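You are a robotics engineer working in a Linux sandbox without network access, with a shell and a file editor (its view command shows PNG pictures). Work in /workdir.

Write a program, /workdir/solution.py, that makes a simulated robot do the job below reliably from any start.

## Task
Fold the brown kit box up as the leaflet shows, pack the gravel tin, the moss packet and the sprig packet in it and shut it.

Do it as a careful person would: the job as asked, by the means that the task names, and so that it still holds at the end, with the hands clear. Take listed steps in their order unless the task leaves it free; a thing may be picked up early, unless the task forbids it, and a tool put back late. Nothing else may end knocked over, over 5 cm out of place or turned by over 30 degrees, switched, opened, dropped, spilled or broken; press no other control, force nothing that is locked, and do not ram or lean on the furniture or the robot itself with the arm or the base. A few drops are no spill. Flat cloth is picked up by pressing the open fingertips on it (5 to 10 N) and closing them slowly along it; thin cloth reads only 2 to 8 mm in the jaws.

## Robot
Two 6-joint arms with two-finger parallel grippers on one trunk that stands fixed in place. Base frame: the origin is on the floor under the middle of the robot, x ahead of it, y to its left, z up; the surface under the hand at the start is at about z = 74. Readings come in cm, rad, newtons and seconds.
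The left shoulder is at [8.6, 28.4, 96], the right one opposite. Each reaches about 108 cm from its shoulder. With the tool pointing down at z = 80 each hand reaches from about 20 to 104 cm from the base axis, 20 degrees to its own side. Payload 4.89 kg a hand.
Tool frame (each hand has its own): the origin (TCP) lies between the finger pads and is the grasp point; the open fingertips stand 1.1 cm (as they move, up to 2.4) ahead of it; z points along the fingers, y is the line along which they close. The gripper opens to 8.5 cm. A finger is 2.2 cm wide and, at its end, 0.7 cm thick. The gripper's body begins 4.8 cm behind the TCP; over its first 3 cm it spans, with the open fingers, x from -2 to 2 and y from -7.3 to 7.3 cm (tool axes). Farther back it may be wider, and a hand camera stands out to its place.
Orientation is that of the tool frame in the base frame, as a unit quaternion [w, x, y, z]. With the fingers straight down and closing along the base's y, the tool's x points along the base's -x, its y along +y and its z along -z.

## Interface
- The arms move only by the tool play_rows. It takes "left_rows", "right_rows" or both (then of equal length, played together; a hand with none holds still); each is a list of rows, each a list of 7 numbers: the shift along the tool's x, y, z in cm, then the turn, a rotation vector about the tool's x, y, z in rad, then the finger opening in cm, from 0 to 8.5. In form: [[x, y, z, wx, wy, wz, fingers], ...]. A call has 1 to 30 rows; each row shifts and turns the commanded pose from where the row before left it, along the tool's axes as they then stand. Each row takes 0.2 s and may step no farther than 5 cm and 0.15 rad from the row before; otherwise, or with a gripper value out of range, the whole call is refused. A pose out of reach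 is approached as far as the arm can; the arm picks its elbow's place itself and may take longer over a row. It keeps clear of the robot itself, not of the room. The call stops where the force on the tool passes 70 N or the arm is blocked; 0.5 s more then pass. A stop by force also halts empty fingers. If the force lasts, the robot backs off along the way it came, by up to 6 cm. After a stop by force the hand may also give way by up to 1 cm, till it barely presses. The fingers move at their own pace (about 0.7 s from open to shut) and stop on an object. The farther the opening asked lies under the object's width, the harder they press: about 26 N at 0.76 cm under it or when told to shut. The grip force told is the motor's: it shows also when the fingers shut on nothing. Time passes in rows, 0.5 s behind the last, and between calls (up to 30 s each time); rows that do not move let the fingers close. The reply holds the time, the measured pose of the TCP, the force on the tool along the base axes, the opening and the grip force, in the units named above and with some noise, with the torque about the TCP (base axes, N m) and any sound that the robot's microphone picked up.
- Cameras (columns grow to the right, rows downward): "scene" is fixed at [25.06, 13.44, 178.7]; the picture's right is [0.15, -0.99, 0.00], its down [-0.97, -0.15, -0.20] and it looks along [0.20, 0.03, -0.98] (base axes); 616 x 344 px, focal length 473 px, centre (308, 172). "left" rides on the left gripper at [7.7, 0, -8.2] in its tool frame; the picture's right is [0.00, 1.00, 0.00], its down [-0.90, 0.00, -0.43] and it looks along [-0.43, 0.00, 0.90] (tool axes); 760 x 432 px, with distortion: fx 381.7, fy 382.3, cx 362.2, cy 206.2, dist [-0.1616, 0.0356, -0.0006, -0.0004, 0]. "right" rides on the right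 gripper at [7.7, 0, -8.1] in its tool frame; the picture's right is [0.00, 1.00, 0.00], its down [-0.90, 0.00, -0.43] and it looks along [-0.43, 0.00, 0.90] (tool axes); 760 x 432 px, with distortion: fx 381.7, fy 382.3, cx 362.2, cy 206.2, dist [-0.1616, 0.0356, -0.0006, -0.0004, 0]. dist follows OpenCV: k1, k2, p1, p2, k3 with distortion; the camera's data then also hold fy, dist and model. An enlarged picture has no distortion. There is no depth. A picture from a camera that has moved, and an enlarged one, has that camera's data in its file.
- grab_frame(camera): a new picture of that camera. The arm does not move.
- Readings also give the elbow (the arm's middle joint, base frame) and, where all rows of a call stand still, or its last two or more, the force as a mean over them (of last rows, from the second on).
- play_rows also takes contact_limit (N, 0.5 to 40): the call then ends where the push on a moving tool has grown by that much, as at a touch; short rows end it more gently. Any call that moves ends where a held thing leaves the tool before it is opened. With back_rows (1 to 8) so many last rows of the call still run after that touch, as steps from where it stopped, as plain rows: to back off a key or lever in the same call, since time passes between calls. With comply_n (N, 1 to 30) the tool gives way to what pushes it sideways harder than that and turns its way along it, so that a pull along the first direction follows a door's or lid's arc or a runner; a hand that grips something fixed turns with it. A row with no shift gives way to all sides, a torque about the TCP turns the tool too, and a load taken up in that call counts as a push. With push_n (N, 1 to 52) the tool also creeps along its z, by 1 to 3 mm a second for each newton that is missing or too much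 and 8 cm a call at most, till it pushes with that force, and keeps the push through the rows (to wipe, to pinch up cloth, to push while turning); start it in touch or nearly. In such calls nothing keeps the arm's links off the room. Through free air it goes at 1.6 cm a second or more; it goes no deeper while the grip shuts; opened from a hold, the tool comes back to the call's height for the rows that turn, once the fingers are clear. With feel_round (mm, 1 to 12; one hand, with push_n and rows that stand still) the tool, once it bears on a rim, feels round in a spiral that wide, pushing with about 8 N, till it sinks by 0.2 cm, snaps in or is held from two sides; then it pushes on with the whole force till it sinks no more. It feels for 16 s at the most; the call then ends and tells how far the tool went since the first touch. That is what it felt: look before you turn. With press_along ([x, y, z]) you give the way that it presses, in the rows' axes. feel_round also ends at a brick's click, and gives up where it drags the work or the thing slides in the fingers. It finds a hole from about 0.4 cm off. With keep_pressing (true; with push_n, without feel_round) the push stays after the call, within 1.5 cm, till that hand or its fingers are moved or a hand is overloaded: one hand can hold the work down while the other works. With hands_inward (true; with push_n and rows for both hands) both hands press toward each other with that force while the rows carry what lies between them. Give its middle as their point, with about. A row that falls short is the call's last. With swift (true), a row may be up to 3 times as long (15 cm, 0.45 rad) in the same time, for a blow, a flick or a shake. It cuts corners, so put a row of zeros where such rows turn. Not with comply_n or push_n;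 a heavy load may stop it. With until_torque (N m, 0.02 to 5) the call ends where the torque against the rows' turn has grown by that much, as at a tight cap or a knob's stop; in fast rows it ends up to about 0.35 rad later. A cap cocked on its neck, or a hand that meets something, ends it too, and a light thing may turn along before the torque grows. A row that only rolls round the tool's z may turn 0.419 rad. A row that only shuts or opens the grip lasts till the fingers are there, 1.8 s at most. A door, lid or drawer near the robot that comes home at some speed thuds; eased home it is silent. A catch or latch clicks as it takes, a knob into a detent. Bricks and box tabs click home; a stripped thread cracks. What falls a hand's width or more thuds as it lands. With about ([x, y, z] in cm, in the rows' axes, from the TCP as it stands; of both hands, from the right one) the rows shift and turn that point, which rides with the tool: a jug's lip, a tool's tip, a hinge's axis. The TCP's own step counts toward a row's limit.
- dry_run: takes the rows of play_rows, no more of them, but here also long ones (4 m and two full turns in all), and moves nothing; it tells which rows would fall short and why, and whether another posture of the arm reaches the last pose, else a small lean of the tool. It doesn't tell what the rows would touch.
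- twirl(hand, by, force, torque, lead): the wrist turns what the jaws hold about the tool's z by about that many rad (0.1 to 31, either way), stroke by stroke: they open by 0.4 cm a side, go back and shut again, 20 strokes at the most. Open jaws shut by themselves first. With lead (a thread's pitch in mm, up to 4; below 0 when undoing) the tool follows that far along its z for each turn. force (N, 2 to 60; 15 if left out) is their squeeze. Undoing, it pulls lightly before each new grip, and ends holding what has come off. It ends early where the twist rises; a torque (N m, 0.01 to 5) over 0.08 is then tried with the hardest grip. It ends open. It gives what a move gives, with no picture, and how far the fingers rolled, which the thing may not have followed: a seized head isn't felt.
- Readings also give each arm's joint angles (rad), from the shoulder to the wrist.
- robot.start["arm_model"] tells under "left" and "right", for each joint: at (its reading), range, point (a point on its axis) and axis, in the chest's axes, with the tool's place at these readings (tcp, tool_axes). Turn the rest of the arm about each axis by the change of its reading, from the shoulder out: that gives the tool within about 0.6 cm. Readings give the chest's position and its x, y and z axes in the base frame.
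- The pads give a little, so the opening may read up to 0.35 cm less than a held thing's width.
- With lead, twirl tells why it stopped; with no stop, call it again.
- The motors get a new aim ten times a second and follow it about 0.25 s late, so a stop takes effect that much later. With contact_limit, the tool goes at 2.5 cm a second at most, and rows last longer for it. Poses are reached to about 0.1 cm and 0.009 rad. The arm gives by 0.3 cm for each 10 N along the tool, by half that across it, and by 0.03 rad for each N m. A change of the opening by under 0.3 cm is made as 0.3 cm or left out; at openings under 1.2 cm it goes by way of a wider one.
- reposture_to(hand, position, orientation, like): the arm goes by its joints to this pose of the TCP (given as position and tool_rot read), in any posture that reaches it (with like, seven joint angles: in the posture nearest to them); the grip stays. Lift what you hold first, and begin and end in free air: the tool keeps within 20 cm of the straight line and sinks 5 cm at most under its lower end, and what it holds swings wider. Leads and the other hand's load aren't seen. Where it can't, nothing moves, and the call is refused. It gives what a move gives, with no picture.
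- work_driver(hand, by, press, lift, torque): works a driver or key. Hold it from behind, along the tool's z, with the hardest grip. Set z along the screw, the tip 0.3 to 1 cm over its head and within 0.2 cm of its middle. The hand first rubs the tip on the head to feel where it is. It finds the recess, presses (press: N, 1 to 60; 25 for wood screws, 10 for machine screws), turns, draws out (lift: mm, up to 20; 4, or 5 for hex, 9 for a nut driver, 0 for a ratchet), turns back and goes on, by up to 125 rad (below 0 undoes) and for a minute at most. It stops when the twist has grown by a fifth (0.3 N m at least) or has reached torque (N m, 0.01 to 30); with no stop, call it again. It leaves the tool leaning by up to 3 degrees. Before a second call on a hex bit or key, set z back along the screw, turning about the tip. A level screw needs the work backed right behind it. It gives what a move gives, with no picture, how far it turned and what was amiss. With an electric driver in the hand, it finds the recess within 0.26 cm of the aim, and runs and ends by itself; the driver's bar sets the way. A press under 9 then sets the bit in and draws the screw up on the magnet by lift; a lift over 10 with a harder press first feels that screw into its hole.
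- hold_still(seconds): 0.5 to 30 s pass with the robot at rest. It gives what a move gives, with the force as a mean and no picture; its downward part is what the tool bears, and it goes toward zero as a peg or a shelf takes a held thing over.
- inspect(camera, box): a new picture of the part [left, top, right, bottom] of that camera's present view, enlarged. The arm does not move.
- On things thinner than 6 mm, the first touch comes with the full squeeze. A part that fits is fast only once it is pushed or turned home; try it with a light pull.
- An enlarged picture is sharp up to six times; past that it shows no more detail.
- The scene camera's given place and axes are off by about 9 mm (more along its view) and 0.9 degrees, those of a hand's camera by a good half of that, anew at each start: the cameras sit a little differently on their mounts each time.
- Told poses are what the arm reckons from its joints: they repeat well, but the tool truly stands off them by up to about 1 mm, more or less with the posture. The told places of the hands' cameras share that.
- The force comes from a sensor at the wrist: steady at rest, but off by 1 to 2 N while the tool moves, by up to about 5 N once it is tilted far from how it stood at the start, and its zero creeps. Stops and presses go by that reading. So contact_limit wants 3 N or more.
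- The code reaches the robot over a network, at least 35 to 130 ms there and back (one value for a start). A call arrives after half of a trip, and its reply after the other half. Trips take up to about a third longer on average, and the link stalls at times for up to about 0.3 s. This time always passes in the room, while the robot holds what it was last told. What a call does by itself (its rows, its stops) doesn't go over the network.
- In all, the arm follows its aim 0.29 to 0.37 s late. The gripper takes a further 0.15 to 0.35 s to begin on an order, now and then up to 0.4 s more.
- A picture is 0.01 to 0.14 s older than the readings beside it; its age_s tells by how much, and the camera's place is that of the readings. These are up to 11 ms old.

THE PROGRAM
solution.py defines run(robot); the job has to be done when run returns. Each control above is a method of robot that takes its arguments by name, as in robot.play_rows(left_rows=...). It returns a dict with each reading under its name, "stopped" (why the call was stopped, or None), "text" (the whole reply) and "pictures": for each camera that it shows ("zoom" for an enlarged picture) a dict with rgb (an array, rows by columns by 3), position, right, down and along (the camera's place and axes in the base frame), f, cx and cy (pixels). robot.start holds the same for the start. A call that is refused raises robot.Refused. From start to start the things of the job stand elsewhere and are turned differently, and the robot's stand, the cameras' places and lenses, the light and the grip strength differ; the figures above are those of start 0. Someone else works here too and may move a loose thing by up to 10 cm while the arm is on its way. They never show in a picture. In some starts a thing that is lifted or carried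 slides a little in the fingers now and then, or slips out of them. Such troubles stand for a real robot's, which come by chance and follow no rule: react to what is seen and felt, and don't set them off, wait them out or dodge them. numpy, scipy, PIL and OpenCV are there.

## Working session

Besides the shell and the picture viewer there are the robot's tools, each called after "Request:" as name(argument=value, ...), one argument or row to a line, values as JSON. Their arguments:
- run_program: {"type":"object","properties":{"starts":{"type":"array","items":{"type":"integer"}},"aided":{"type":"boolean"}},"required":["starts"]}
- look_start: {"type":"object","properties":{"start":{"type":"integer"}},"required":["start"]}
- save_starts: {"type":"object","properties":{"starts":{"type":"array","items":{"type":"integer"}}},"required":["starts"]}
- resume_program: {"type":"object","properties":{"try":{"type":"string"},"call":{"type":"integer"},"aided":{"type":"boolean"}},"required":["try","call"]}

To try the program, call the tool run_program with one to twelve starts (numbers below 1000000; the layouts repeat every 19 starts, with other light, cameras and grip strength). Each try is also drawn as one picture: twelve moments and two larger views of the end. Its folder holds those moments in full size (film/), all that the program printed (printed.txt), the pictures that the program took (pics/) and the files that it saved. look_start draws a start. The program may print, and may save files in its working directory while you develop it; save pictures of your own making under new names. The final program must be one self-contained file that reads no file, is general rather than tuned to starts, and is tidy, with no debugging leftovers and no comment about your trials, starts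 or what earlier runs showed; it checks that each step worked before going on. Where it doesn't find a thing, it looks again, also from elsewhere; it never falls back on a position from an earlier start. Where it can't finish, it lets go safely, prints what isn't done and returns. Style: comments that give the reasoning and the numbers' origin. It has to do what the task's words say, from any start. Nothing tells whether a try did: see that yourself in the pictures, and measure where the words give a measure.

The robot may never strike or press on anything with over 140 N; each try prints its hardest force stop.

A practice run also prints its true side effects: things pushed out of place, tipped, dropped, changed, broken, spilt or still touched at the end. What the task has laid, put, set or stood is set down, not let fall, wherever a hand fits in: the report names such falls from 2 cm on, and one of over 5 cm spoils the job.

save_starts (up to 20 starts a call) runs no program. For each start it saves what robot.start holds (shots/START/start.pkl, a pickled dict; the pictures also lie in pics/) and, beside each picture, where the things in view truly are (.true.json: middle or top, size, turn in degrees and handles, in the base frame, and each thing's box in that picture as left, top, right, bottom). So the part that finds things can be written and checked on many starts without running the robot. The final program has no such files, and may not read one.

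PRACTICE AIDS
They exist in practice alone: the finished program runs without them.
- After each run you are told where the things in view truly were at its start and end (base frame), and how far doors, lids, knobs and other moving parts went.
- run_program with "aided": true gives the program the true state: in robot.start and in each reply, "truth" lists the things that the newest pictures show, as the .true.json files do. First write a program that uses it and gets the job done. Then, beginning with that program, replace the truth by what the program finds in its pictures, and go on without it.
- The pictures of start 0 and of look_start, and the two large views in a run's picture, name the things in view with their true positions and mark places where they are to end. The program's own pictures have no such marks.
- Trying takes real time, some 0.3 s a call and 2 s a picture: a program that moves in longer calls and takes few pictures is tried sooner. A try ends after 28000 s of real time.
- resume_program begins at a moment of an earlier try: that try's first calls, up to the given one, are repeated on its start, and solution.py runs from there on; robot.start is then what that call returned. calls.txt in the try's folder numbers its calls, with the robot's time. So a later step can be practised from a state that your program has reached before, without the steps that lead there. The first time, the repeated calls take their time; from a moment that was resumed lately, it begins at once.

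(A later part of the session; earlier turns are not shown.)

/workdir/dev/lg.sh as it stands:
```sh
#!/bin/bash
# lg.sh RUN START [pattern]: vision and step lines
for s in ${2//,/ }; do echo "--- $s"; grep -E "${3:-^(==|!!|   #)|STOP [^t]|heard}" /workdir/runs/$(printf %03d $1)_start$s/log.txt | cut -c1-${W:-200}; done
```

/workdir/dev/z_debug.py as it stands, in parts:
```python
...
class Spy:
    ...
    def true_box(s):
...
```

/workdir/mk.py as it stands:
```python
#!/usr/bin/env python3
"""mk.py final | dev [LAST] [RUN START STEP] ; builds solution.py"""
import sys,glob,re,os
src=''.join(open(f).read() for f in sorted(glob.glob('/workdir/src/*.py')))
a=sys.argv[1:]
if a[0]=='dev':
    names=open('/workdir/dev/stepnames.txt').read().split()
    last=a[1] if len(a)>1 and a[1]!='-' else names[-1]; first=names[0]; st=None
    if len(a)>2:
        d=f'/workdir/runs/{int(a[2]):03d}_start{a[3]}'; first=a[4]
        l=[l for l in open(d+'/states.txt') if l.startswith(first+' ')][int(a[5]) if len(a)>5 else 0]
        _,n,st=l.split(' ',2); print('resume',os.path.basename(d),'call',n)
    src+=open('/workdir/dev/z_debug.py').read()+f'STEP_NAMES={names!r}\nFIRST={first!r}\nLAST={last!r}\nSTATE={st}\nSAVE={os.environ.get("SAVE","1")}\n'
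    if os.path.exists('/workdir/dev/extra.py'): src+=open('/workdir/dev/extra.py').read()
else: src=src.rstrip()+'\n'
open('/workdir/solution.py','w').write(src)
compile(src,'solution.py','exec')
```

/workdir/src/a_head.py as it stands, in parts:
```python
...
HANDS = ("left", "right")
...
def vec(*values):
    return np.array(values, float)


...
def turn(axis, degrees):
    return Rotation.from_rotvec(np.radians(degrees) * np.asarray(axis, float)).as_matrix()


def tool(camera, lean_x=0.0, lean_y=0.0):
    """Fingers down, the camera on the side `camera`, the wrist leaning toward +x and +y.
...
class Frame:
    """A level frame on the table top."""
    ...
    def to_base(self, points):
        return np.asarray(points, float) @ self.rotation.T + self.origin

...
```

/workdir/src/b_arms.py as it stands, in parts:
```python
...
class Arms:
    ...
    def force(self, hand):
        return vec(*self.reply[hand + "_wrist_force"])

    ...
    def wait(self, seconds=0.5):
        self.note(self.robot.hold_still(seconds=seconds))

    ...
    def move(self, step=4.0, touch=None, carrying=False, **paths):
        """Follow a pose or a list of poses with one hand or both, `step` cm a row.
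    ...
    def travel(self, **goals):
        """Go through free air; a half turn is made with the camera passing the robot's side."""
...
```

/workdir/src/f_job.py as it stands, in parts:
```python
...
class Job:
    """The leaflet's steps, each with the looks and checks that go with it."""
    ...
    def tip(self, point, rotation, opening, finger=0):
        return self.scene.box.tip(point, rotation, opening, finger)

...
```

Request:
run_program(
  starts=[0,8,14],
  aided=true,
)

```text
start 0: the program ran to its end; ended at 137 s after 104 calls; force stops 0; side effects: none; picture: runs/056_start0/film.png
truly, at the start (base frame, cm): brown kit box middle [42.5, 22.5, 74.1], turned -8.0 degrees; gravel tin middle [48.6, -15.0, 75.0], turned -128.0 degrees; brown kit box inside top [42.5, 22.7, 74.3], turned -8.0 degrees; moss packet middle [36.6, -18.9, 75.0], turned 28.0 degrees; sprig packet middle [67.0, -2.5, 75.0], turned -123.0 degrees; leaflet middle [77.9, 28.3, 87.3], turned -91.0 degrees; brown kit box right lid wing middle [56.8, 45.1, 74.1], turned to 0.0 degrees (shut 90.0, open 0.0); brown kit box right back ear middle [56.0, 32.9, 74.1], turned to 0.0 degrees (shut 90.0, open 0.0); brown kit box lid middle [46.0, 46.4, 74.1], turned to 0.0 degrees (shut 90.0, open 0.0); brown kit box back wall middle [44.3, 34.7, 74.1], turned to -0.0 degrees (shut 90.0, open 0.0); brown kit box right side middle [54.2, 20.8, 74.1], turned to 0.0 degrees (shut 90.0, open 0.0); brown kit box lid flap middle [47.7, 57.6, 74.1], turned to 0.0 degrees (shut 90.0, open 0.0); brown kit box right front ear middle [52.4, 8.6, 74.1], turned to -0.0 degrees (shut 90.0, open 0.0); brown kit box left lid wing middle [35.4, 48.3, 74.1], turned to 0.0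 degrees (shut 90.0, open 0.0); brown kit box left back ear middle [32.6, 36.4, 74.1], turned to 0.0 degrees (shut 90.0, open 0.0); brown kit box inner wall middle [39.8, 4.4, 74.1], turned to -0.0 degrees (shut 90.0, open 0.0)
truly, at the end (base frame, cm): brown kit box middle [45.1, 22.0, 74.2], turned -2.0 degrees; gravel tin middle [48.6, -15.0, 75.0], turned -128.0 degrees; brown kit box inside top [45.1, 22.1, 74.3], turned -2.0 degrees; moss packet middle [36.6, -18.9, 75.0], turned 28.0 degrees; sprig packet middle [67.0, -2.5, 75.0], turned -123.0 degrees; brown kit box lid middle [45.9, 46.1, 74.1], turned to 0.0 degrees (shut 90.0, open 0.0); brown kit box front wall middle [44.7, 9.6, 74.2], turned to 0.0 degrees (shut 90.0, open 0.0); brown kit box wall top middle [44.6, 6.6, 74.2], turned to -0.0 degrees (shut 90.0, open 0.0); brown kit box inner wall middle [44.5, 3.7, 74.2], turned to -0.0 degrees (shut 90.0, open 0.0); brown kit box right lid wing middle [56.7, 46.1, 74.2], turned to 0.1 degrees (shut 90.0, open 0.0); brown kit box left lid wing middle [35.2, 46.8, 74.2], turned to 0.0 degrees (shut 90.0, open 0.0); brown kit box lid flap middle [46.3, 57.4, 74.2], turned to 0.1 degrees (shut 90.0, open 0.0); brown kit box right front ear middle [56.5, 9.3, 74.2], turned to 0.0 degrees (shut 90.0, open 0.0); brown kit box back wall middle [45.5, 34.3, 74.2], turned to -0.0 degrees (shut 90.0, open 0.0); brown kit box left front ear middle [32.9, 10.1, 74.2], turned to 0.0 degrees (shut 90.0, open 0.0); brown kit box right back ear middle [57.3, 33.8, 74.2], turned to 0.0 degrees (shut 90.0, open 0.0)
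truly, parts that move: brown kit box right lid wing turns from 90 (shut) to 0 (open) degrees: 0 at the start, 0 to 0.1 on the way, 0.1 at the end; brown kit box right back ear turns from 90 (shut) to 0 (open) degrees: 0 at the start, 0 to 0 on the way, 0 at the end; brown kit box lid turns from 90 (shut) to 0 (open) degrees: 0 at the start, 0 to 0 on the way, 0 at the end; brown kit box back wall turns from 90 (shut) to 0 (open) degrees: -0 at the start, -0 to -0 on the way, -0 at the end; brown kit box right side turns from 90 (shut) to 0 (open) degrees: 0 at the start, 0 to 0 on the way, 0 at the end; brown kit box lid flap turns from 90 (shut) to 0 (open) degrees: 0 at the start, 0 to 0.1 on the way, 0.1 at the end; brown kit box right front ear turns from 90 (shut) to 0 (open) degrees: -0 at the start, -0 to -0 on the way, 0 at the end; brown kit box left lid wing turns from 90 (shut) to 0 (open) degrees: 0 at the start, 0 to 0 on the way, 0 at the end
end 104 calls 137 s sim, 83 s real

start 8: the program ran to its end; ended at 145 s after 101 calls; force stops 0; side effects: none; picture: runs/056_start8/film.png
truly, at the start (base frame, cm): brown kit box middle [38.5, 19.6, 74.1], turned -37.0 degrees; gravel tin middle [53.9, -1.5, 75.0], turned -172.0 degrees; brown kit box inside top [38.6, 19.7, 74.3], turned -37.0 degrees; moss packet middle [41.6, -21.7, 75.0], turned -93.0 degrees; sprig packet middle [44.9, -11.1, 75.0], turned -62.0 degrees; leaflet middle [77.5, 27.7, 87.3], turned -90.0 degrees; brown kit box right lid wing middle [62.0, 32.4, 74.1], turned to 0.0 degrees (shut 90.0, open 0.0); brown kit box lid flap middle [60.1, 47.7, 74.1], turned to 0.0 degrees (shut 90.0, open 0.0); brown kit box lid middle [53.2, 38.7, 74.1], turned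 to 0.0 degrees (shut 90.0, open 0.0); brown kit box right back ear middle [55.3, 22.1, 74.1], turned to 0.0 degrees (shut 90.0, open 0.0); brown kit box back wall middle [46.0, 29.4, 74.1], turned to -0.0 degrees (shut 90.0, open 0.0); brown kit box left lid wing middle [44.8, 45.6, 74.1], turned to 0.0 degrees (shut 90.0, open 0.0); brown kit box left back ear middle [36.6, 36.5, 74.1], turned to 0.0 degrees (shut 90.0, open 0.0); brown kit box right side middle [47.9, 12.4, 74.1], turned to 0.0 degrees (shut 90.0, open 0.0); brown kit box right front ear middle [40.4, 2.7, 74.1], turned to -0.0 degrees (shut 90.0, open 0.0); brown kit box left side middle [29.1, 26.7, 74.1], turned to 0.0 degrees (shut 90.0, open 0.0)
truly, at the end (base frame, cm): brown kit box middle [45.0, 26.3, 74.2], turned -3.0 degrees; gravel tin middle [53.9, -1.5, 75.0], turned -172.0 degrees; brown kit box inside top [45.0, 26.4, 74.3], turned -3.0 degrees; moss packet middle [41.6, -21.7, 75.0], turned -93.0 degrees; sprig packet middle [44.9, -11.1, 75.0], turned -62.0 degrees; brown kit box wall top middle [44.1, 11.0, 74.2], turned to -0.0 degrees (shut 90.0, open 0.0); brown kit box lid middle [46.4, 50.4, 74.1], turned to 0.0 degrees (shut 90.0, open 0.0); brown kit box front wall middle [44.3, 14.0, 74.2], turned to 0.0 degrees (shut 90.0, open 0.0); brown kit box inner wall middle [43.9, 8.0, 74.2], turned to -0.0 degrees (shut 90.0, open 0.0); brown kit box right lid wing middle [57.2, 50.1, 74.2], turned to 0.4 degrees (shut 90.0, open 0.0); brown kit box left lid wing middle [35.7, 51.3, 74.2], turned to 0.3 degrees (shut 90.0, open 0.0); brown kit box back wall middle [45.7, 38.6, 74.2], turned to -0.0 degrees (shut 90.0, open 0.0); brown kit box right front ear middle [56.1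, 13.3, 74.2], turned to 0.2 degrees (shut 90.0, open 0.0); brown kit box lid flap middle [47.1, 61.7, 74.2], turned to 0.3 degrees (shut 90.0, open 0.0); brown kit box left front ear middle [32.5, 14.7, 74.2], turned to 0.1 degrees (shut 90.0, open 0.0); brown kit box right back ear middle [57.5, 37.8, 74.2], turned to 0.1 degrees (shut 90.0, open 0.0)
truly, parts that move: brown kit box right lid wing turns from 90 (shut) to 0 (open) degrees: 0 at the start, 0 to 0.4 on the way, 0.4 at the end; brown kit box lid flap turns from 90 (shut) to 0 (open) degrees: 0 at the start, 0 to 0.3 on the way, 0.3 at the end; brown kit box lid turns from 90 (shut) to 0 (open) degrees: 0 at the start, 0 to 0 on the way, 0 at the end; brown kit box right back ear turns from 90 (shut) to 0 (open) degrees: 0 at the start, 0 to 0.1 on the way, 0.1 at the end; brown kit box back wall turns from 90 (shut) to 0 (open) degrees: -0 at the start, -0 to -0 on the way, -0 at the end; brown kit box left lid wing turns from 90 (shut) to 0 (open) degrees: 0 at the start, 0 to 0.3 on the way, 0.3 at the end; brown kit box left back ear turns from 90 (shut) to 0 (open) degrees: 0 at the start, 0 to 0 on the way, 0 at the end; brown kit box right side turns from 90 (shut) to 0 (open) degrees: 0 at the start, 0 to 0.1 on the way, 0 at the end
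end 101 calls 144 s sim, 95 s real

start 14: the program ran to its end; ended at 17 s after 14 calls; force stops 0; side effects: none; picture: runs/056_start14/film.png
truly, at the start (base frame, cm): brown kit box middle [50.1, 9.6, 74.1], turned 34.0 degrees; gravel tin middle [42.7, -23.3, 75.0], turned 85.0 degrees; brown kit box inside top [50.0, 9.7, 74.3], turned 34.0 degrees; moss packet middle [55.3, -26.7, 75.0], turned 72.0 degrees; sprig packet middle [36.8, -31.5, 75.0], turned 164.0 degrees; brown kit box front wall middle [56.9, -0.6, 74.1], turned to -0.0 degrees (shut 90.0, open 0.0); brown kit box right side middle [59.9, 16.2, 74.1], turned to -0.0 degrees (shut 90.0, open 0.0); brown kit box right front ear middle [66.7, 6.0, 74.1], turned to -0.0 degrees (shut 90.0, open 0.0); brown kit box wall top middle [58.6, -3.1, 74.1], turned to -0.0 degrees (shut 90.0, open 0.0); brown kit box inner wall middle [60.2, -5.6, 74.1], turned to -0.0 degrees (shut 90.0, open 0.0); brown kit box left side middle [40.3, 3.0, 74.1], turned to 0.0 degrees (shut 90.0, open 0.0); brown kit box back wall middle [43.2, 19.8, 74.1], turned to -0.0 degrees (shut 90.0, open 0.0); brown kit box left front ear middle [47.1, -7.2, 74.1], turned to -0.0 degrees (shut 90.0, open 0.0); brown kit box right back ear middle [53.1, 26.3, 74.1], turned to 0.0 degrees (shut 90.0, open 0.0); brown kit box left back ear middle [33.5, 13.2, 74.1], turned to 0.0 degrees (shut 90.0, open 0.0); leaflet middle [87.4, 13.1, 87.3], turned -87.0 degrees
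truly, at the end (base frame, cm): brown kit box middle [50.1, 9.6, 74.1], turned 34.0 degrees; gravel tin middle [42.7, -23.3, 75.0], turned 85.0 degrees; brown kit box inside top [50.0, 9.7, 74.3], turned 34.0 degrees; moss packet middle [55.3, -26.7, 75.0], turned 72.0 degrees; sprig packet middle [36.8, -31.5, 75.0], turned 164.0 degrees; brown kit box lid middle [36.6, 29.6, 74.1], turned to -0.0 degrees (shut 90.0, open 0.0); brown kit box right lid wing middle [45.4, 35.9, 74.1], turned to 0.0 degrees (shut 90.0, open 0.0); brown kit box back wall middle [43.2, 19.8, 74.1], turned to -0.0 degrees (shut 90.0, open 0.0); brown kit box lid flap middle [30.3, 39.1, 74.1], turned to 0.0 degrees (shut 90.0, open 0.0); brown kit box left lid wing middle [27.5, 23.9, 74.1], turned to 0.0 degrees (shut 90.0, open 0.0); brown kit box right back ear middle [53.1, 26.3, 74.1], turned to 0.0 degrees (shut 90.0, open 0.0); brown kit box left back ear middle [33.5, 13.2, 74.1], turned to 0.0 degrees (shut 90.0, open 0.0); brown kit box front wall middle [56.9, -0.6, 74.1], turned to -0.0 degrees (shut 90.0, open 0.0); brown kit box wall top middle [58.6, -3.1, 74.1], turned to -0.0 degrees (shut 90.0, open 0.0); brown kit box inner wall middle [60.2, -5.6, 74.1], turned to -0.0 degrees (shut 90.0, open 0.0); brown kit box right front ear middle [66.7, 6.0, 74.1], turned to -0.0 degrees (shut 90.0, open 0.0)
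truly, parts that move: brown kit box front wall turns from 90 (shut) to 0 (open) degrees: -0 at the start, -0 to -0 on the way, -0 at the end; brown kit box right side turns from 90 (shut) to 0 (open) degrees: -0 at the start, -0 to -0 on the way, -0 at the end; brown kit box right front ear turns from 90 (shut) to 0 (open) degrees: -0 at the start, -0 to -0 on the way, -0 at the end; brown kit box wall top turns from 90 (shut) to 0 (open) degrees: -0 at the start, -0 to -0 on the way, -0 at the end; brown kit box inner wall turns from 90 (shut) to 0 (open) degrees: -0 at the start, -0 to -0 on the way, -0 at the end; brown kit box left side turns from 90 (shut) to 0 (open) degrees: 0 at the start, 0 to 0 on the way, 0 at the end; brown kit box back wall turns from 90 (shut) to 0 (open) degrees: -0 at the start, -0 to -0 on the way, -0 at the end; brown kit box left front ear turns from 90 (shut) to 0 (open) degrees: -0 at the start, -0 to -0 on the way, -0 at the end
TROUBLE left hand out of reach, approached as far as the arm can: row 10 (row 10: the arm would meet the robot's body; short by 0.4 cm and 0.0 rad)
end 14 calls 17 s sim, 11 s real
```

```bash
cd /workdir; dev/lg.sh 56 0,8,14 'fit_box|calib|STOP [^t]|!!'
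```

```text
--- 0
   #6 fit_box [42.67 22.67 -8.84] z74.00 err [ 0.18  0.17 -0.56] 
   #7 fit_box [42.68 22.67 -8.76] z74.00 err [ 0.2   0.16 -0.48] 
  24    34 play l[ 1.85 22.81  6.98] w5.96 F[ 0  1 -1] r[ 6.98 -4.74  7.04] w5.96 F[1 0 0] off[ 0.82 -0.38  2.73] STOP stopped in row 3 (left hand): the held thing left the tool; the comman
   #8 fit_box [43.63 22.54 -6.1 ] z74.03 err [ 0.13  0.25 -0.07] 
   #9 fit_box [43.63 22.5  -6.33] z74.03 err [ 0.13  0.21 -0.3 ] 
  41    59 play l[ 1.85 22.8   6.95] w5.96 F[ 0  1 -1] r[ 5.52 -4.96  6.95] w5.96 F[ 1 -1  0] off[ 0.56 -0.33  2.17] STOP stopped in row 3 (left hand): the held thing left the tool; the comman
   #10 fit_box [44.34 22.38 -4.34] z74.00 err [ 0.15  0.22 -0.19] 
   #11 fit_box [44.36 22.35 -4.55] z74.00 err [ 0.17  0.19 -0.39] 
  58    83 play l[ 1.77 22.75  7.05] w5.96 F[-1  1  0] r[ 4.48 -5.12  6.98] w5.96 F[ 0 -1  0] off[ 0.43 -0.31  1.64] STOP stopped in row 3 (left hand): the held thing left the tool; the comman
   #12 fit_box [44.95 22.28 -3.09] z74.02 err [ 0.16  0.24 -0.18] 
   #13 fit_box [44.99 22.25 -3.21] z74.02 err [ 0.2   0.21 -0.3 ] 
  75   107 play l[ 1.67 22.82  7.02] w5.96 F[ 0  1 -1] r[ 3.49 -5.13  6.98] w5.96 F[ 1 -1 -1] off[ 0.12 -0.3   1.3 ] STOP stopped in row 3 (right hand): the held thing left the tool; the comma
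   #14 fit_box [45.27 22.17 -2.21] z74.02 err [ 0.15  0.22 -0.3 ] 
   #15 fit_box [45.3  22.2  -2.31] z74.02 err [ 0.19  0.25 -0.4 ] 
== calibrate call 84
   #16 calibrate [44.99 22.02 -2.2 ] z74.02 err [-0.11  0.05 -0.42] {'left': array([-0.1 ,  0.84,  0.55, -0.26, -0.36, -0.26]), 'right': array([ 0.58,  0.12, -0.39,  0.25, -0.37, -0.01])} 
--- 8
   #6 fit_box [ 38.65  19.16 -36.88] z74.00 err [ 0.12 -0.4   0.54] 
  21    38 play l[-12.43  29.54   7.75] w5.92 F[0 1 0] r[7.07 9.59 7.83] w6.04 F[1 0 1] off[ 4.6   6.31 20.37] STOP stopped in row 3 (right hand): the held thing left the tool; the comma
   #7 fit_box [ 43.49  25.51 -17.02] z74.04 err [ 0.23  0.04 -0.51] 
   #8 fit_box [ 43.46  25.18 -16.59] z74.04 err [ 0.21 -0.3  -0.08] 
  38    65 play l[-3.35 23.97  7.72] w5.92 F[1 1 0] r[ 6.27 -2.28  7.74] w6.04 F[1 1 1] off[0.83 1.03 7.65] STOP stopped in row 3 (right hand): the held thing left the tool; the comma
   #9 fit_box [44.47 25.98 -8.86] z74.05 err [ 0.18 -0.22  0.08] 
   #10 fit_box [44.54 25.9  -8.85] z74.05 err [ 0.25 -0.31  0.09] 
  55    90 play l[-0.58 23.17  7.  ] w5.92 F[0 1 0] r[ 4.61 -4.34  7.06] w6.04 F[-1  0  2] off[0.26 0.36 3.49] STOP stopped in row 3 (right hand): the held thing left the tool; the comma
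   #11 fit_box [44.97 26.03 -5.12] z74.05 err [ 0.17 -0.23  0.24] 
   #12 fit_box [45.02 25.93 -5.19] z74.05 err [ 0.23 -0.34  0.17] 
  72   115 play l[ 0.61 23.08  6.99] w5.92 F[1 1 1] r[ 3.61 -4.69  7.01] w6.04 F[0 0 1] off[-0.03  0.34  1.63] STOP stopped in row 3 (right hand): the held thing left the tool; the comma
   #13 fit_box [45.17 25.99 -3.23] z74.04 err [ 0.18 -0.27  0.33] 
   #14 fit_box [45.2  25.97 -3.17] z74.04 err [ 0.21 -0.29  0.39] 
== calibrate call 81
   #15 calibrate [45.02 26.18 -3.21] z74.04 err [ 0.02 -0.09  0.35] {'left': array([-0.44, -0.37,  0.94,  0.47, -0.35, -0.39]), 'right': array([ 0.41, -0.25,  0.43, -0.3 ,  0.06, -0.55])} 
--- 14
   #6 fit_box [50.09  9.49 33.47] z74.00 err [-0.02 -0.1  -0.51] 
!! trouble in square_up : left hand out of reach, approached as far as the arm can: row 10 (row 10: the arm would meet the robot's body; short by 0.4 cm and 0.0 rad)
```

```bash
cd /workdir; cat > dev/extra.py <<'E'
def run(robot):
    spy=Spy(robot); job=Job(spy); spy.job=job; A=job.arms; S=job.scene
    def truth():
        spy.grab_frame(camera='scene'); A.wait(); return spy.true_box()
    k=0
    for name,w,depth,step,spots in (('open .4',8.5,.4,.5,(24,-6)),('open 1.0',8.5,1.0,.5,(24,-6)),('w5 1.0',5,1.0,.5,(24,-6)),('w2 1.0',2,1.0,.5,(24,-6)),('open .2',8.5,.2,.5,(24,-6)),('open 1.0 wide',8.5,1.,.5,(28,-13))):
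        t=truth(); B=S.box=Frame(*t,74); k+=1; d=10*(1 if k%2 else -1); R=tool(-X)
        P=dict(left=(3,spots[0]),right=(3,spots[1]))
        A.travel(**{h:B.tip((*p,8),R,w) for h,p in P.items()}); A.travel(**{h:B.tip((*p,1),R,w) for h,p in P.items()})
        A.move(step=.2,**{h:B.tip((*p,.3-depth),R,w) for h,p in P.items()})
        c=B.to_base((0,8,0))
        def fr(a):
            o=c-turn(Z,t[2]+a)@vec(0,8,0); return Frame(o[0],o[1],t[2]+a,74)
        A.move(step=step,**{h:[fr(a).tip((*p,.3-depth),R,w) for a in np.linspace(0,d,4)] for h,p in P.items()}); F=[A.force(h)@B.rotation for h in HANDS]
        A.move(**{h:fr(d).tip((*p,8),R,w) for h,p in P.items()}); t2=truth()
        print(name,'F',*F,'turned',((t2-t)[2]/d).round(2))
E
./mk.py dev
```

```text
(no output)
```

Request:
resume_program(
  try="056_start0",
  call=84,
  aided=true,
)

```text
start 0: the program ran to its end; ended at 179 s after 58 calls; force stops 0; side effects: none; picture: runs/057_start0/film.png
truly, at the start (base frame, cm): brown kit box middle [42.5, 22.5, 74.1], turned -8.0 degrees; gravel tin middle [48.6, -15.0, 75.0], turned -128.0 degrees; brown kit box inside top [42.5, 22.7, 74.3], turned -8.0 degrees; moss packet middle [36.6, -18.9, 75.0], turned 28.0 degrees; sprig packet middle [67.0, -2.5, 75.0], turned -123.0 degrees; leaflet middle [77.9, 28.3, 87.3], turned -91.0 degrees; brown kit box right lid wing middle [56.8, 45.1, 74.1], turned to 0.0 degrees (shut 90.0, open 0.0); brown kit box right back ear middle [56.0, 32.9, 74.1], turned to 0.0 degrees (shut 90.0, open 0.0); brown kit box lid middle [46.0, 46.4, 74.1], turned to 0.0 degrees (shut 90.0, open 0.0); brown kit box back wall middle [44.3, 34.7, 74.1], turned to -0.0 degrees (shut 90.0, open 0.0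); brown kit box right side middle [54.2, 20.8, 74.1], turned to 0.0 degrees (shut 90.0, open 0.0); brown kit box lid flap middle [47.7, 57.6, 74.1], turned to 0.0 degrees (shut 90.0, open 0.0); brown kit box right front ear middle [52.4, 8.6, 74.1], turned to -0.0 degrees (shut 90.0, open 0.0); brown kit box left lid wing middle [35.4, 48.3, 74.1], turned to 0.0 degrees (shut 90.0, open 0.0); brown kit box left back ear middle [32.6, 36.4, 74.1], turned to 0.0 degrees (shut 90.0, open 0.0); brown kit box inner wall middle [39.8, 4.4, 74.1], turned to -0.0 degrees (shut 90.0, open 0.0)
truly, at the end (base frame, cm): brown kit box middle [45.2, 22.7, 74.2], turned -8.0 degrees; gravel tin middle [48.6, -15.0, 75.0], turned -128.0 degrees; brown kit box inside top [45.2, 22.8, 74.3], turned -8.0 degrees; moss packet middle [36.6, -18.9, 75.0], turned 28.0 degrees; sprig packet middle [67.0, -2.5, 75.0], turned -123.0 degrees; brown kit box front wall middle [43.5, 10.5, 74.2], turned to 0.0 degrees (shut 90.0, open 0.0); brown kit box wall top middle [43.1, 7.5, 74.2], turned to -0.1 degrees (shut 90.0, open 0.0); brown kit box lid middle [48.5, 46.6, 74.1], turned to 0.0 degrees (shut 90.0, open 0.0); brown kit box inner wall middle [42.7, 4.6, 74.2], turned to 0.1 degrees (shut 90.0, open 0.0); brown kit box right lid wing middle [59.2, 45.4, 74.2], turned to 0.3 degrees (shut 90.0, open 0.0); brown kit box lid flap middle [50.0, 57.8, 74.2], turned to 0.4 degrees (shut 90.0, open 0.0); brown kit box right front ear middle [55.2, 8.9, 74.2], turned to 0.1 degrees (shut 90.0, open 0.0); brown kit box left front ear middle [31.9, 12.1, 74.2], turned to 0.0 degrees (shut 90.0, open 0.0); brown kit box left lid wing middle [37.9, 48.4, 74.2], turned to 0.2 degrees (shut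 90.0, open 0.0); brown kit box back wall middle [46.9, 34.9, 74.2], turned to -0.0 degrees (shut 90.0, open 0.0); brown kit box right side middle [56.9, 21.1, 74.2], turned to 0.1 degrees (shut 90.0, open 0.0)
truly, parts that move: brown kit box right lid wing turns from 90 (shut) to 0 (open) degrees: 0 at the start, 0 to 0.3 on the way, 0.3 at the end; brown kit box right back ear turns from 90 (shut) to 0 (open) degrees: 0 at the start, 0 to 0 on the way, 0 at the end; brown kit box lid turns from 90 (shut) to 0 (open) degrees: 0 at the start, 0 to 0 on the way, 0 at the end; brown kit box back wall turns from 90 (shut) to 0 (open) degrees: -0 at the start, -0 to -0 on the way, -0 at the end; brown kit box right side turns from 90 (shut) to 0 (open) degrees: 0 at the start, 0 to 0.1 on the way, 0.1 at the end; brown kit box lid flap turns from 90 (shut) to 0 (open) degrees: 0 at the start, 0 to 0.4 on the way, 0.4 at the end; brown kit box right front ear turns from 90 (shut) to 0 (open) degrees: -0 at the start, -0 to 0.1 on the way, 0.1 at the end; brown kit box left lid wing turns from 90 (shut) to 0 (open) degrees: 0 at the start, 0 to 0.2 on the way, 0.2 at the end
open .4 F [ 3.81 -0.27  7.7 ] [-4.35 -1.45  8.8 ] turned 0.51
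open 1.0 F [-8.84  3.19 20.9 ] [ 5.67 -0.72 12.8 ] turned 0.61
w5 1.0 F [10.21 -1.88 20.5 ] [-7.54 -1.39 15.1 ] turned 0.53
w2 1.0 F [-13.38   5.56  27.6 ] [ 6.79 -0.48 18.  ] turned 0.64
open .2 F [ 3.22 -0.17  5.6 ] [-4.05 -0.79  6.6 ] turned 0.44
open 1.0 wide F [-9.38  3.65 24.2 ] [ 7.09 -1.04 15.5 ] turned 0.81
```

```bash
cd /workdir; ls; ls src dev; wc -l src/*; cat mk.py
```

```text
dev
mk.py
mk.sh
pics
runs
shots
solution.py
src
start0
dev:
base.py
cal2.py
collect.py
cols.py
data.py
extra.py
kin.py
lay.py
lg.sh
mont.py
outl.py
outl2.py
rect.py
replay.py
stepnames.txt
steps.py
t1.py
t2.py
t2_046.py
t2_050.py
vt.py
z_debug.py

src:
a_head.py
b_arms.py
c_shapes.py
d_eyes.py
e_scene.py
f_job.py
   91 src/a_head.py
  149 src/b_arms.py
   90 src/c_shapes.py
  187 src/d_eyes.py
  137 src/e_scene.py
  349 src/f_job.py
 1003 total
#!/usr/bin/env python3
"""mk.py final | dev [LAST] [RUN START STEP] ; builds solution.py"""
import sys,glob,re,os
src=''.join(open(f).read() for f in sorted(glob.glob('/workdir/src/*.py')))
a=sys.argv[1:]
if a[0]=='dev':
    names=open('/workdir/dev/stepnames.txt').read().split()
    last=a[1] if len(a)>1 and a[1]!='-' else names[-1]; first=names[0]; st=None
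    if len(a)>2:
        d=f'/workdir/runs/{int(a[2]):03d}_start{a[3]}'; first=a[4]
        l=[l for l in open(d+'/states.txt') if l.startswith(first+' ')][int(a[5]) if len(a)>5 else 0]
        _,n,st=l.split(' ',2); print('resume',os.path.basename(d),'call',n)
    src+=open('/workdir/dev/z_debug.py').read()+f'STEP_NAMES={names!r}\nFIRST={first!r}\nLAST={last!r}\nSTATE={st}\nSAVE={os.environ.get("SAVE","1")}\n'
    if os.path.exists('/workdir/dev/extra.py'): src+=open('/workdir/dev/extra.py').read()
else: src=src.rstrip()+'\n'
open('/workdir/solution.py','w').write(src)
compile(src,'solution.py','exec')
```

```bash
cd /workdir; cat src/a_head.py src/b_arms.py src/c_shapes.py
```

```text
"""Fold the brown kit box as the leaflet shows, pack the three things in it and shut it.

Lengths are cm, forces N and angles degrees unless a name says otherwise.

The box frame has its origin on the table under the middle of the box's floor, y toward the
lid and z up. Once the blank is squared up, x points away from the robot and y to its left.
"""

import re
from collections import namedtuple

import cv2
import numpy as np
from scipy.optimize import least_squares
from scipy.spatial.transform import Rotation

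X, Y, Z = np.eye(3)
HANDS = ("left", "right")


class Trouble(Exception):
    """A move or a step did not go as planned."""


# ---------------------------------------------------------------- geometry

Pose = namedtuple("Pose", "position rotation opening")


def vec(*values):
    return np.array(values, float)


def cos(degrees):
    return np.cos(np.radians(degrees))


def sin(degrees):
    return np.sin(np.radians(degrees))


def turn(axis, degrees):
    return Rotation.from_rotvec(np.radians(degrees) * np.asarray(axis, float)).as_matrix()


def tool(camera, lean_x=0.0, lean_y=0.0):
    """Fingers down, the camera on the side `camera`, the wrist leaning toward +x and +y.

    The camera is never put on the +x side, where the wrist joint runs out of travel.
    """
    upright = np.column_stack([camera, np.cross(-Z, camera), -Z])
    return turn(vec(-lean_y, lean_x, 0), 1) @ upright


def tip_ahead(opening):
    """How far the fingertips stand ahead of the TCP: 1.1 cm open, 2.35 cm shut.

    Each finger swings on a 5.7 cm link, so its tip follows an arc between the two.
    """
    return 1.09 + 0.92 * (np.sqrt(5.705**2 - (opening / 2 - 0.5) ** 2) - 4.3)


class Frame:
    """A level frame on the table top."""

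    def __init__(self, x, y, yaw, table_z):
        self.x, self.y, self.yaw, self.table_z = x, y, yaw, table_z
        self.origin = vec(x, y, table_z)
        self.rotation = turn(Z, yaw)

    def to_base(self, points):
        return np.asarray(points, float) @ self.rotation.T + self.origin

    def from_base(self, points):
        return (np.asarray(points, float) - self.origin) @ self.rotation

    def tip(self, point, rotation, opening, finger=0):
        """The pose that puts the fingertips at `point`.

        With finger = +1 or -1 it is the inner edge of the finger on that side of the tool's y.
        """
        rotation = self.rotation @ rotation
        reach = vec(0, finger * opening / 2, tip_ahead(opening))
        return Pose(self.to_base(point) - rotation @ reach, rotation, opening)

    def gap(self, other):
        """How far the frames differ at the worst, 20 cm from the middle (the box's size)."""
        return (np.hypot(self.x - other.x, self.y - other.y)
                + 20 * abs(np.radians(self.yaw - other.yaw)))


# ---------------------------------------------------------------- arms

class Arms:
    """Moves the hands along absolute poses; the robot itself takes only relative rows."""

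    ROWS_PER_CALL = 30
    TURN_PER_ROW = 0.13  # rad; a row may turn 0.15

    def __init__(self, robot):
        self.robot = robot
        self.reply = robot.start
        self.clicks = 0
        self.aim = {hand: self.measured(hand) for hand in HANDS}

    def measured(self, hand):
        w, x, y, z = self.reply[hand + "_tool_rot"]
        return Pose(vec(*self.reply[hand + "_position"]),
                    Rotation.from_quat([x, y, z, w]).as_matrix(),
                    float(np.clip(self.width(hand), 0, 8.5)))

    def width(self, hand):
        return self.reply[hand + "_grip_width"]

    def force(self, hand):
        return vec(*self.reply[hand + "_wrist_force"])

    def fingertips(self, hand, finger=0):
        position, rotation, opening = self.measured(hand)
        return position + rotation @ vec(0, finger * opening / 2, tip_ahead(opening))

    def sync(self, hand):
        """Take the measured pose for the commanded one: true after a stop, and in free air."""
        self.aim[hand] = self.measured(hand)._replace(opening=self.aim[hand].opening)

    def note(self, reply):
        self.reply = reply
        for line in reply["text"].splitlines():
            if line.startswith("heard"):
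                self.clicks += line.count("click")

    def wait(self, seconds=0.5):
        self.note(self.robot.hold_still(seconds=seconds))

    def picture(self, hand):
        return self.robot.grab_frame(camera=hand)["pictures"][hand]

    def cut_into_rows(self, paths, step):
        """One pose per row and hand; the hands pass their n-th waypoints together."""
        last = {hand: self.aim[hand] for hand in paths}
        poses = {hand: [] for hand in paths}
        for index in range(max(map(len, paths.values()))):
            goal = {hand: path[min(index, len(path) - 1)] for hand, path in paths.items()}
            shift = {hand: goal[hand].position - last[hand].position for hand in paths}
            twist = {hand: Rotation.from_matrix(last[hand].rotation.T @ goal[hand].rotation)
                     .as_rotvec() for hand in paths}
            count = int(np.ceil(max(1, *(np.linalg.norm(s) / step for s in shift.values()),
                                    *(np.linalg.norm(t) / self.TURN_PER_ROW
                                      for t in twist.values()))))
            for hand in paths:
                poses[hand] += [
                    Pose(last[hand].position + part * shift[hand],
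                         last[hand].rotation @ Rotation.from_rotvec(part * twist[hand]).as_matrix(),
                         goal[hand].opening)
                    for part in np.arange(1, count + 1) / count]
            last = goal
        return poses

    def rows(self, hand, poses):
        rows, last = [], self.aim[hand]
        for pose in poses:
            shift = last.rotation.T @ (pose.position - last.position)
            twist = Rotation.from_matrix(last.rotation.T @ pose.rotation).as_rotvec()
            rows.append([float(value) for value in (*shift, *twist, pose.opening)])
            last = pose
        return rows

    def move(self, step=4.0, touch=None, carrying=False, **paths):
        """Follow a pose or a list of poses with one hand or both, `step` cm a row.

        With `touch` (N) the move ends at a contact of that force, and tells whether it did.
        Card that leaves the pads also stops a call, as a thing lost; unless the hand is
        `carrying` something, that is harmless and the path goes on.
        """
        paths = {hand: [path] if isinstance(path, Pose) else list(path)
                 for hand, path in paths.items()}
        poses = self.cut_into_rows(paths, step)
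        options = {} if touch is None else {"contact_limit": touch}
        for _ in range(40):
            chunk = {hand: poses[hand][:self.ROWS_PER_CALL] for hand in poses}
            rows = {hand + "_rows": self.rows(hand, chunk[hand]) for hand in chunk}
            self.note(self.robot.play_rows(**rows, **options))
            stopped = self.reply["stopped"]
            short = re.search(r".*out of reach.*", self.reply["text"])
            in_row = re.search(r"row (\d+)", stopped or "")
            done = int(in_row.group(1)) - 1 if in_row else self.ROWS_PER_CALL - 1
            for hand in chunk:
                self.aim[hand] = chunk[hand][min(done, len(chunk[hand]) - 1)]
                if stopped or short:
                    self.sync(hand)
            if short:
                raise Trouble(short.group(0))
            if not stopped:
                poses = {hand: poses[hand][self.ROWS_PER_CALL:] for hand in poses}
                if not any(poses.values()):
                    return False
            elif touch is not None and "as much as was asked" in stopped:
                return True
            elif "left the tool" in stopped and not carrying:
                poses = self.cut_into_rows({hand: poses[hand][done:] for hand in poses}, 4.5)
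            else:
                raise Trouble(stopped)
        raise Trouble("the arm keeps stopping")

    def go(self, hand, path, **options):
        return self.move(**{hand: path}, **options)

    def travel(self, **goals):
        """Go through free air; a half turn is made with the camera passing the robot's side."""
        paths = {}
        for hand, goal in goals.items():
            start, paths[hand] = self.aim[hand], [goal]
            bearings = [np.degrees(np.arctan2(pose.rotation[1, 0], pose.rotation[0, 0])) % 360
                        for pose in (start, goal)]
            if np.ptp(bearings) > 150:
                paths[hand].insert(0, Pose((start.position + goal.position) / 2,
                                           turn(Z, np.mean(bearings)) @ tool(X), goal.opening))
        self.move(**paths)

    def grip(self, hand, opening):
        self.go(hand, [self.aim[hand]._replace(opening=opening)] * 2)

    def shift(self, hand, offset, **options):
        aim = self.aim[hand]
        return self.go(hand, aim._replace(position=aim.position + offset), **options)

    def press(self, hand, force):
        """Push straight down with `force` and keep it up while the other hand works."""
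        _, rotation, opening = self.aim[hand]
        self.note(self.robot.play_rows(
            **{hand + "_rows": [[0, 0, 0, 0, 0, 0, float(opening)]] * 5}, push_n=force,
            keep_pressing=True, press_along=[float(value) for value in rotation.T @ -Z]))
        self.sync(hand)

    def ease_off(self, hand, offset):
        """Back away by `offset` from a press, which left the aim deeper than it is known."""
        self.shift(hand, offset)
        self.sync(hand)


# ---------------------------------------------------------------- shapes

# Measures of the kit's blank, in the box frame. The hinges lie in the middle of the card.
CARD = 0.3
HALF_X, HALF_Y = 9.15, 9.65  # the floor
WALL = 5.3
EAR_HINGE = 9.35
FRONT_END = -20.9  # the tips of the inner wall's tabs
LID_HINGE, FLAP_HINGE, FLAP_END = 14.95, 33.25, 37.7
WING_HINGE, WING_END = 8.67, 13.25
RIM = WALL + CARD  # the walls' tops over the table
SIDES = {"far": 1, "near": -1}
ENDS = {"front": -1, "back": 1}

Panel = namedtuple("Panel", "parent hinge outward outline")


def mirrored(*half):
    return [(sign * x, y) for x, y in half for sign in (1, -1)]


def list_panels():
    """The panels, each after the one it hangs on; all outlines are convex."""
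    panels = {
        "floor": Panel(None, (0, 0), Y, mirrored((HALF_X, -HALF_Y), (HALF_X, HALF_Y))),
        "front wall": Panel("floor", (0, -HALF_Y), -Y, mirrored((9.15, -HALF_Y), (9.15, -14.96))),
        "wall top": Panel("front wall", (0, -14.96), -Y, mirrored((8.9, -14.96), (8.9, -15.63))),
        "inner wall": Panel("wall top", (0, -15.63), -Y, mirrored((8.9, -15.63), (8.6, -20.6))),
        "back wall": Panel("floor", (0, HALF_Y), Y, mirrored((9.15, HALF_Y), (9.15, LID_HINGE))),
        "lid": Panel("back wall", (0, LID_HINGE), Y,
                     mirrored((WING_HINGE, LID_HINGE), (WING_HINGE, FLAP_HINGE))),
        "flap": Panel("lid", (0, FLAP_HINGE), Y, mirrored((8.2, FLAP_HINGE), (7.2, FLAP_END))),
    }
    top = HALF_X + WALL
    wing = [(WING_HINGE, 15.6), (10.3, 16.15), (11.5, 17.35), (12.5, 18.9), (WING_END, 20.7),
            (WING_END, 30.95), (WING_HINGE, 32.8)]
    ear = [(9.4, EAR_HINGE), (14.3, EAR_HINGE), (14.3, 13.4), (13.3, 15.25), (9.4, 15.25)]
    for side, sx in SIDES.items():
        panels[f"{side} side"] = Panel("floor", (sx * HALF_X, 0), sx * X, [
            (sx * x, sy * EAR_HINGE) for x in (HALF_X, top) for sy in (1, -1)])
        for end, sy in ENDS.items():
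            panels[f"{side} {end} ear"] = Panel(f"{side} side", (0, sy * EAR_HINGE), sy * Y,
                                                [(sx * x, sy * y) for x, y in ear])
        panels[f"{side} tab"] = Panel("inner wall", (0, -20.6), -Y, [
            (sx * x, y) for x in (3.4, 6.8) for y in (-20.6, FRONT_END)])
        panels[f"{side} wing"] = Panel("lid", (sx * WING_HINGE, 0), sx * X,
                                       [(sx * x, y) for x, y in wing])
    return panels


PANELS = list_panels()


def prism(outline, height):
    return np.array([(x, y, z) for z in (0, height) for x, y in outline], float)


def box_solids(folds):
    """The corners of every panel in the box frame, with the creases bent by `folds`."""
    placed, solids = {None: (np.eye(3), np.zeros(3))}, []
    for name, panel in PANELS.items():
        rotation, offset = placed[panel.parent]
        if folds.get(name):
            hinge = vec(*panel.hinge, CARD / 2)
            bend = turn(np.cross(panel.outward, Z), folds[name])
            rotation, offset = rotation @ bend, offset + rotation @ (hinge - bend @ hinge)
        placed[name] = rotation, offset
        solids.append(prism(panel.outline, CARD) @ rotation.T + offset)
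    return solids


# The things to pack: length along their own x, width, and where they go in the box.
Item = namedtuple("Item", "length width spot")
ITEM_HEIGHT = 2.0
ITEMS = {
    "moss packet": Item(7.5, 4.5, (-3.2, -2.8)),
    "sprig packet": Item(8.5, 4.0, (0.0, 4.0)),
    "gravel tin": Item(5.3, 5.3, (4.4, -2.8)),
}


def item_solid(name):
    length, width, _ = ITEMS[name]
    if length == width:
        outline = [(width / 2 * cos(a), width / 2 * sin(a)) for a in range(0, 360, 20)]
    else:
        outline = mirrored((length / 2, -width / 2), (length / 2, width / 2))
    return prism(outline, ITEM_HEIGHT)
```

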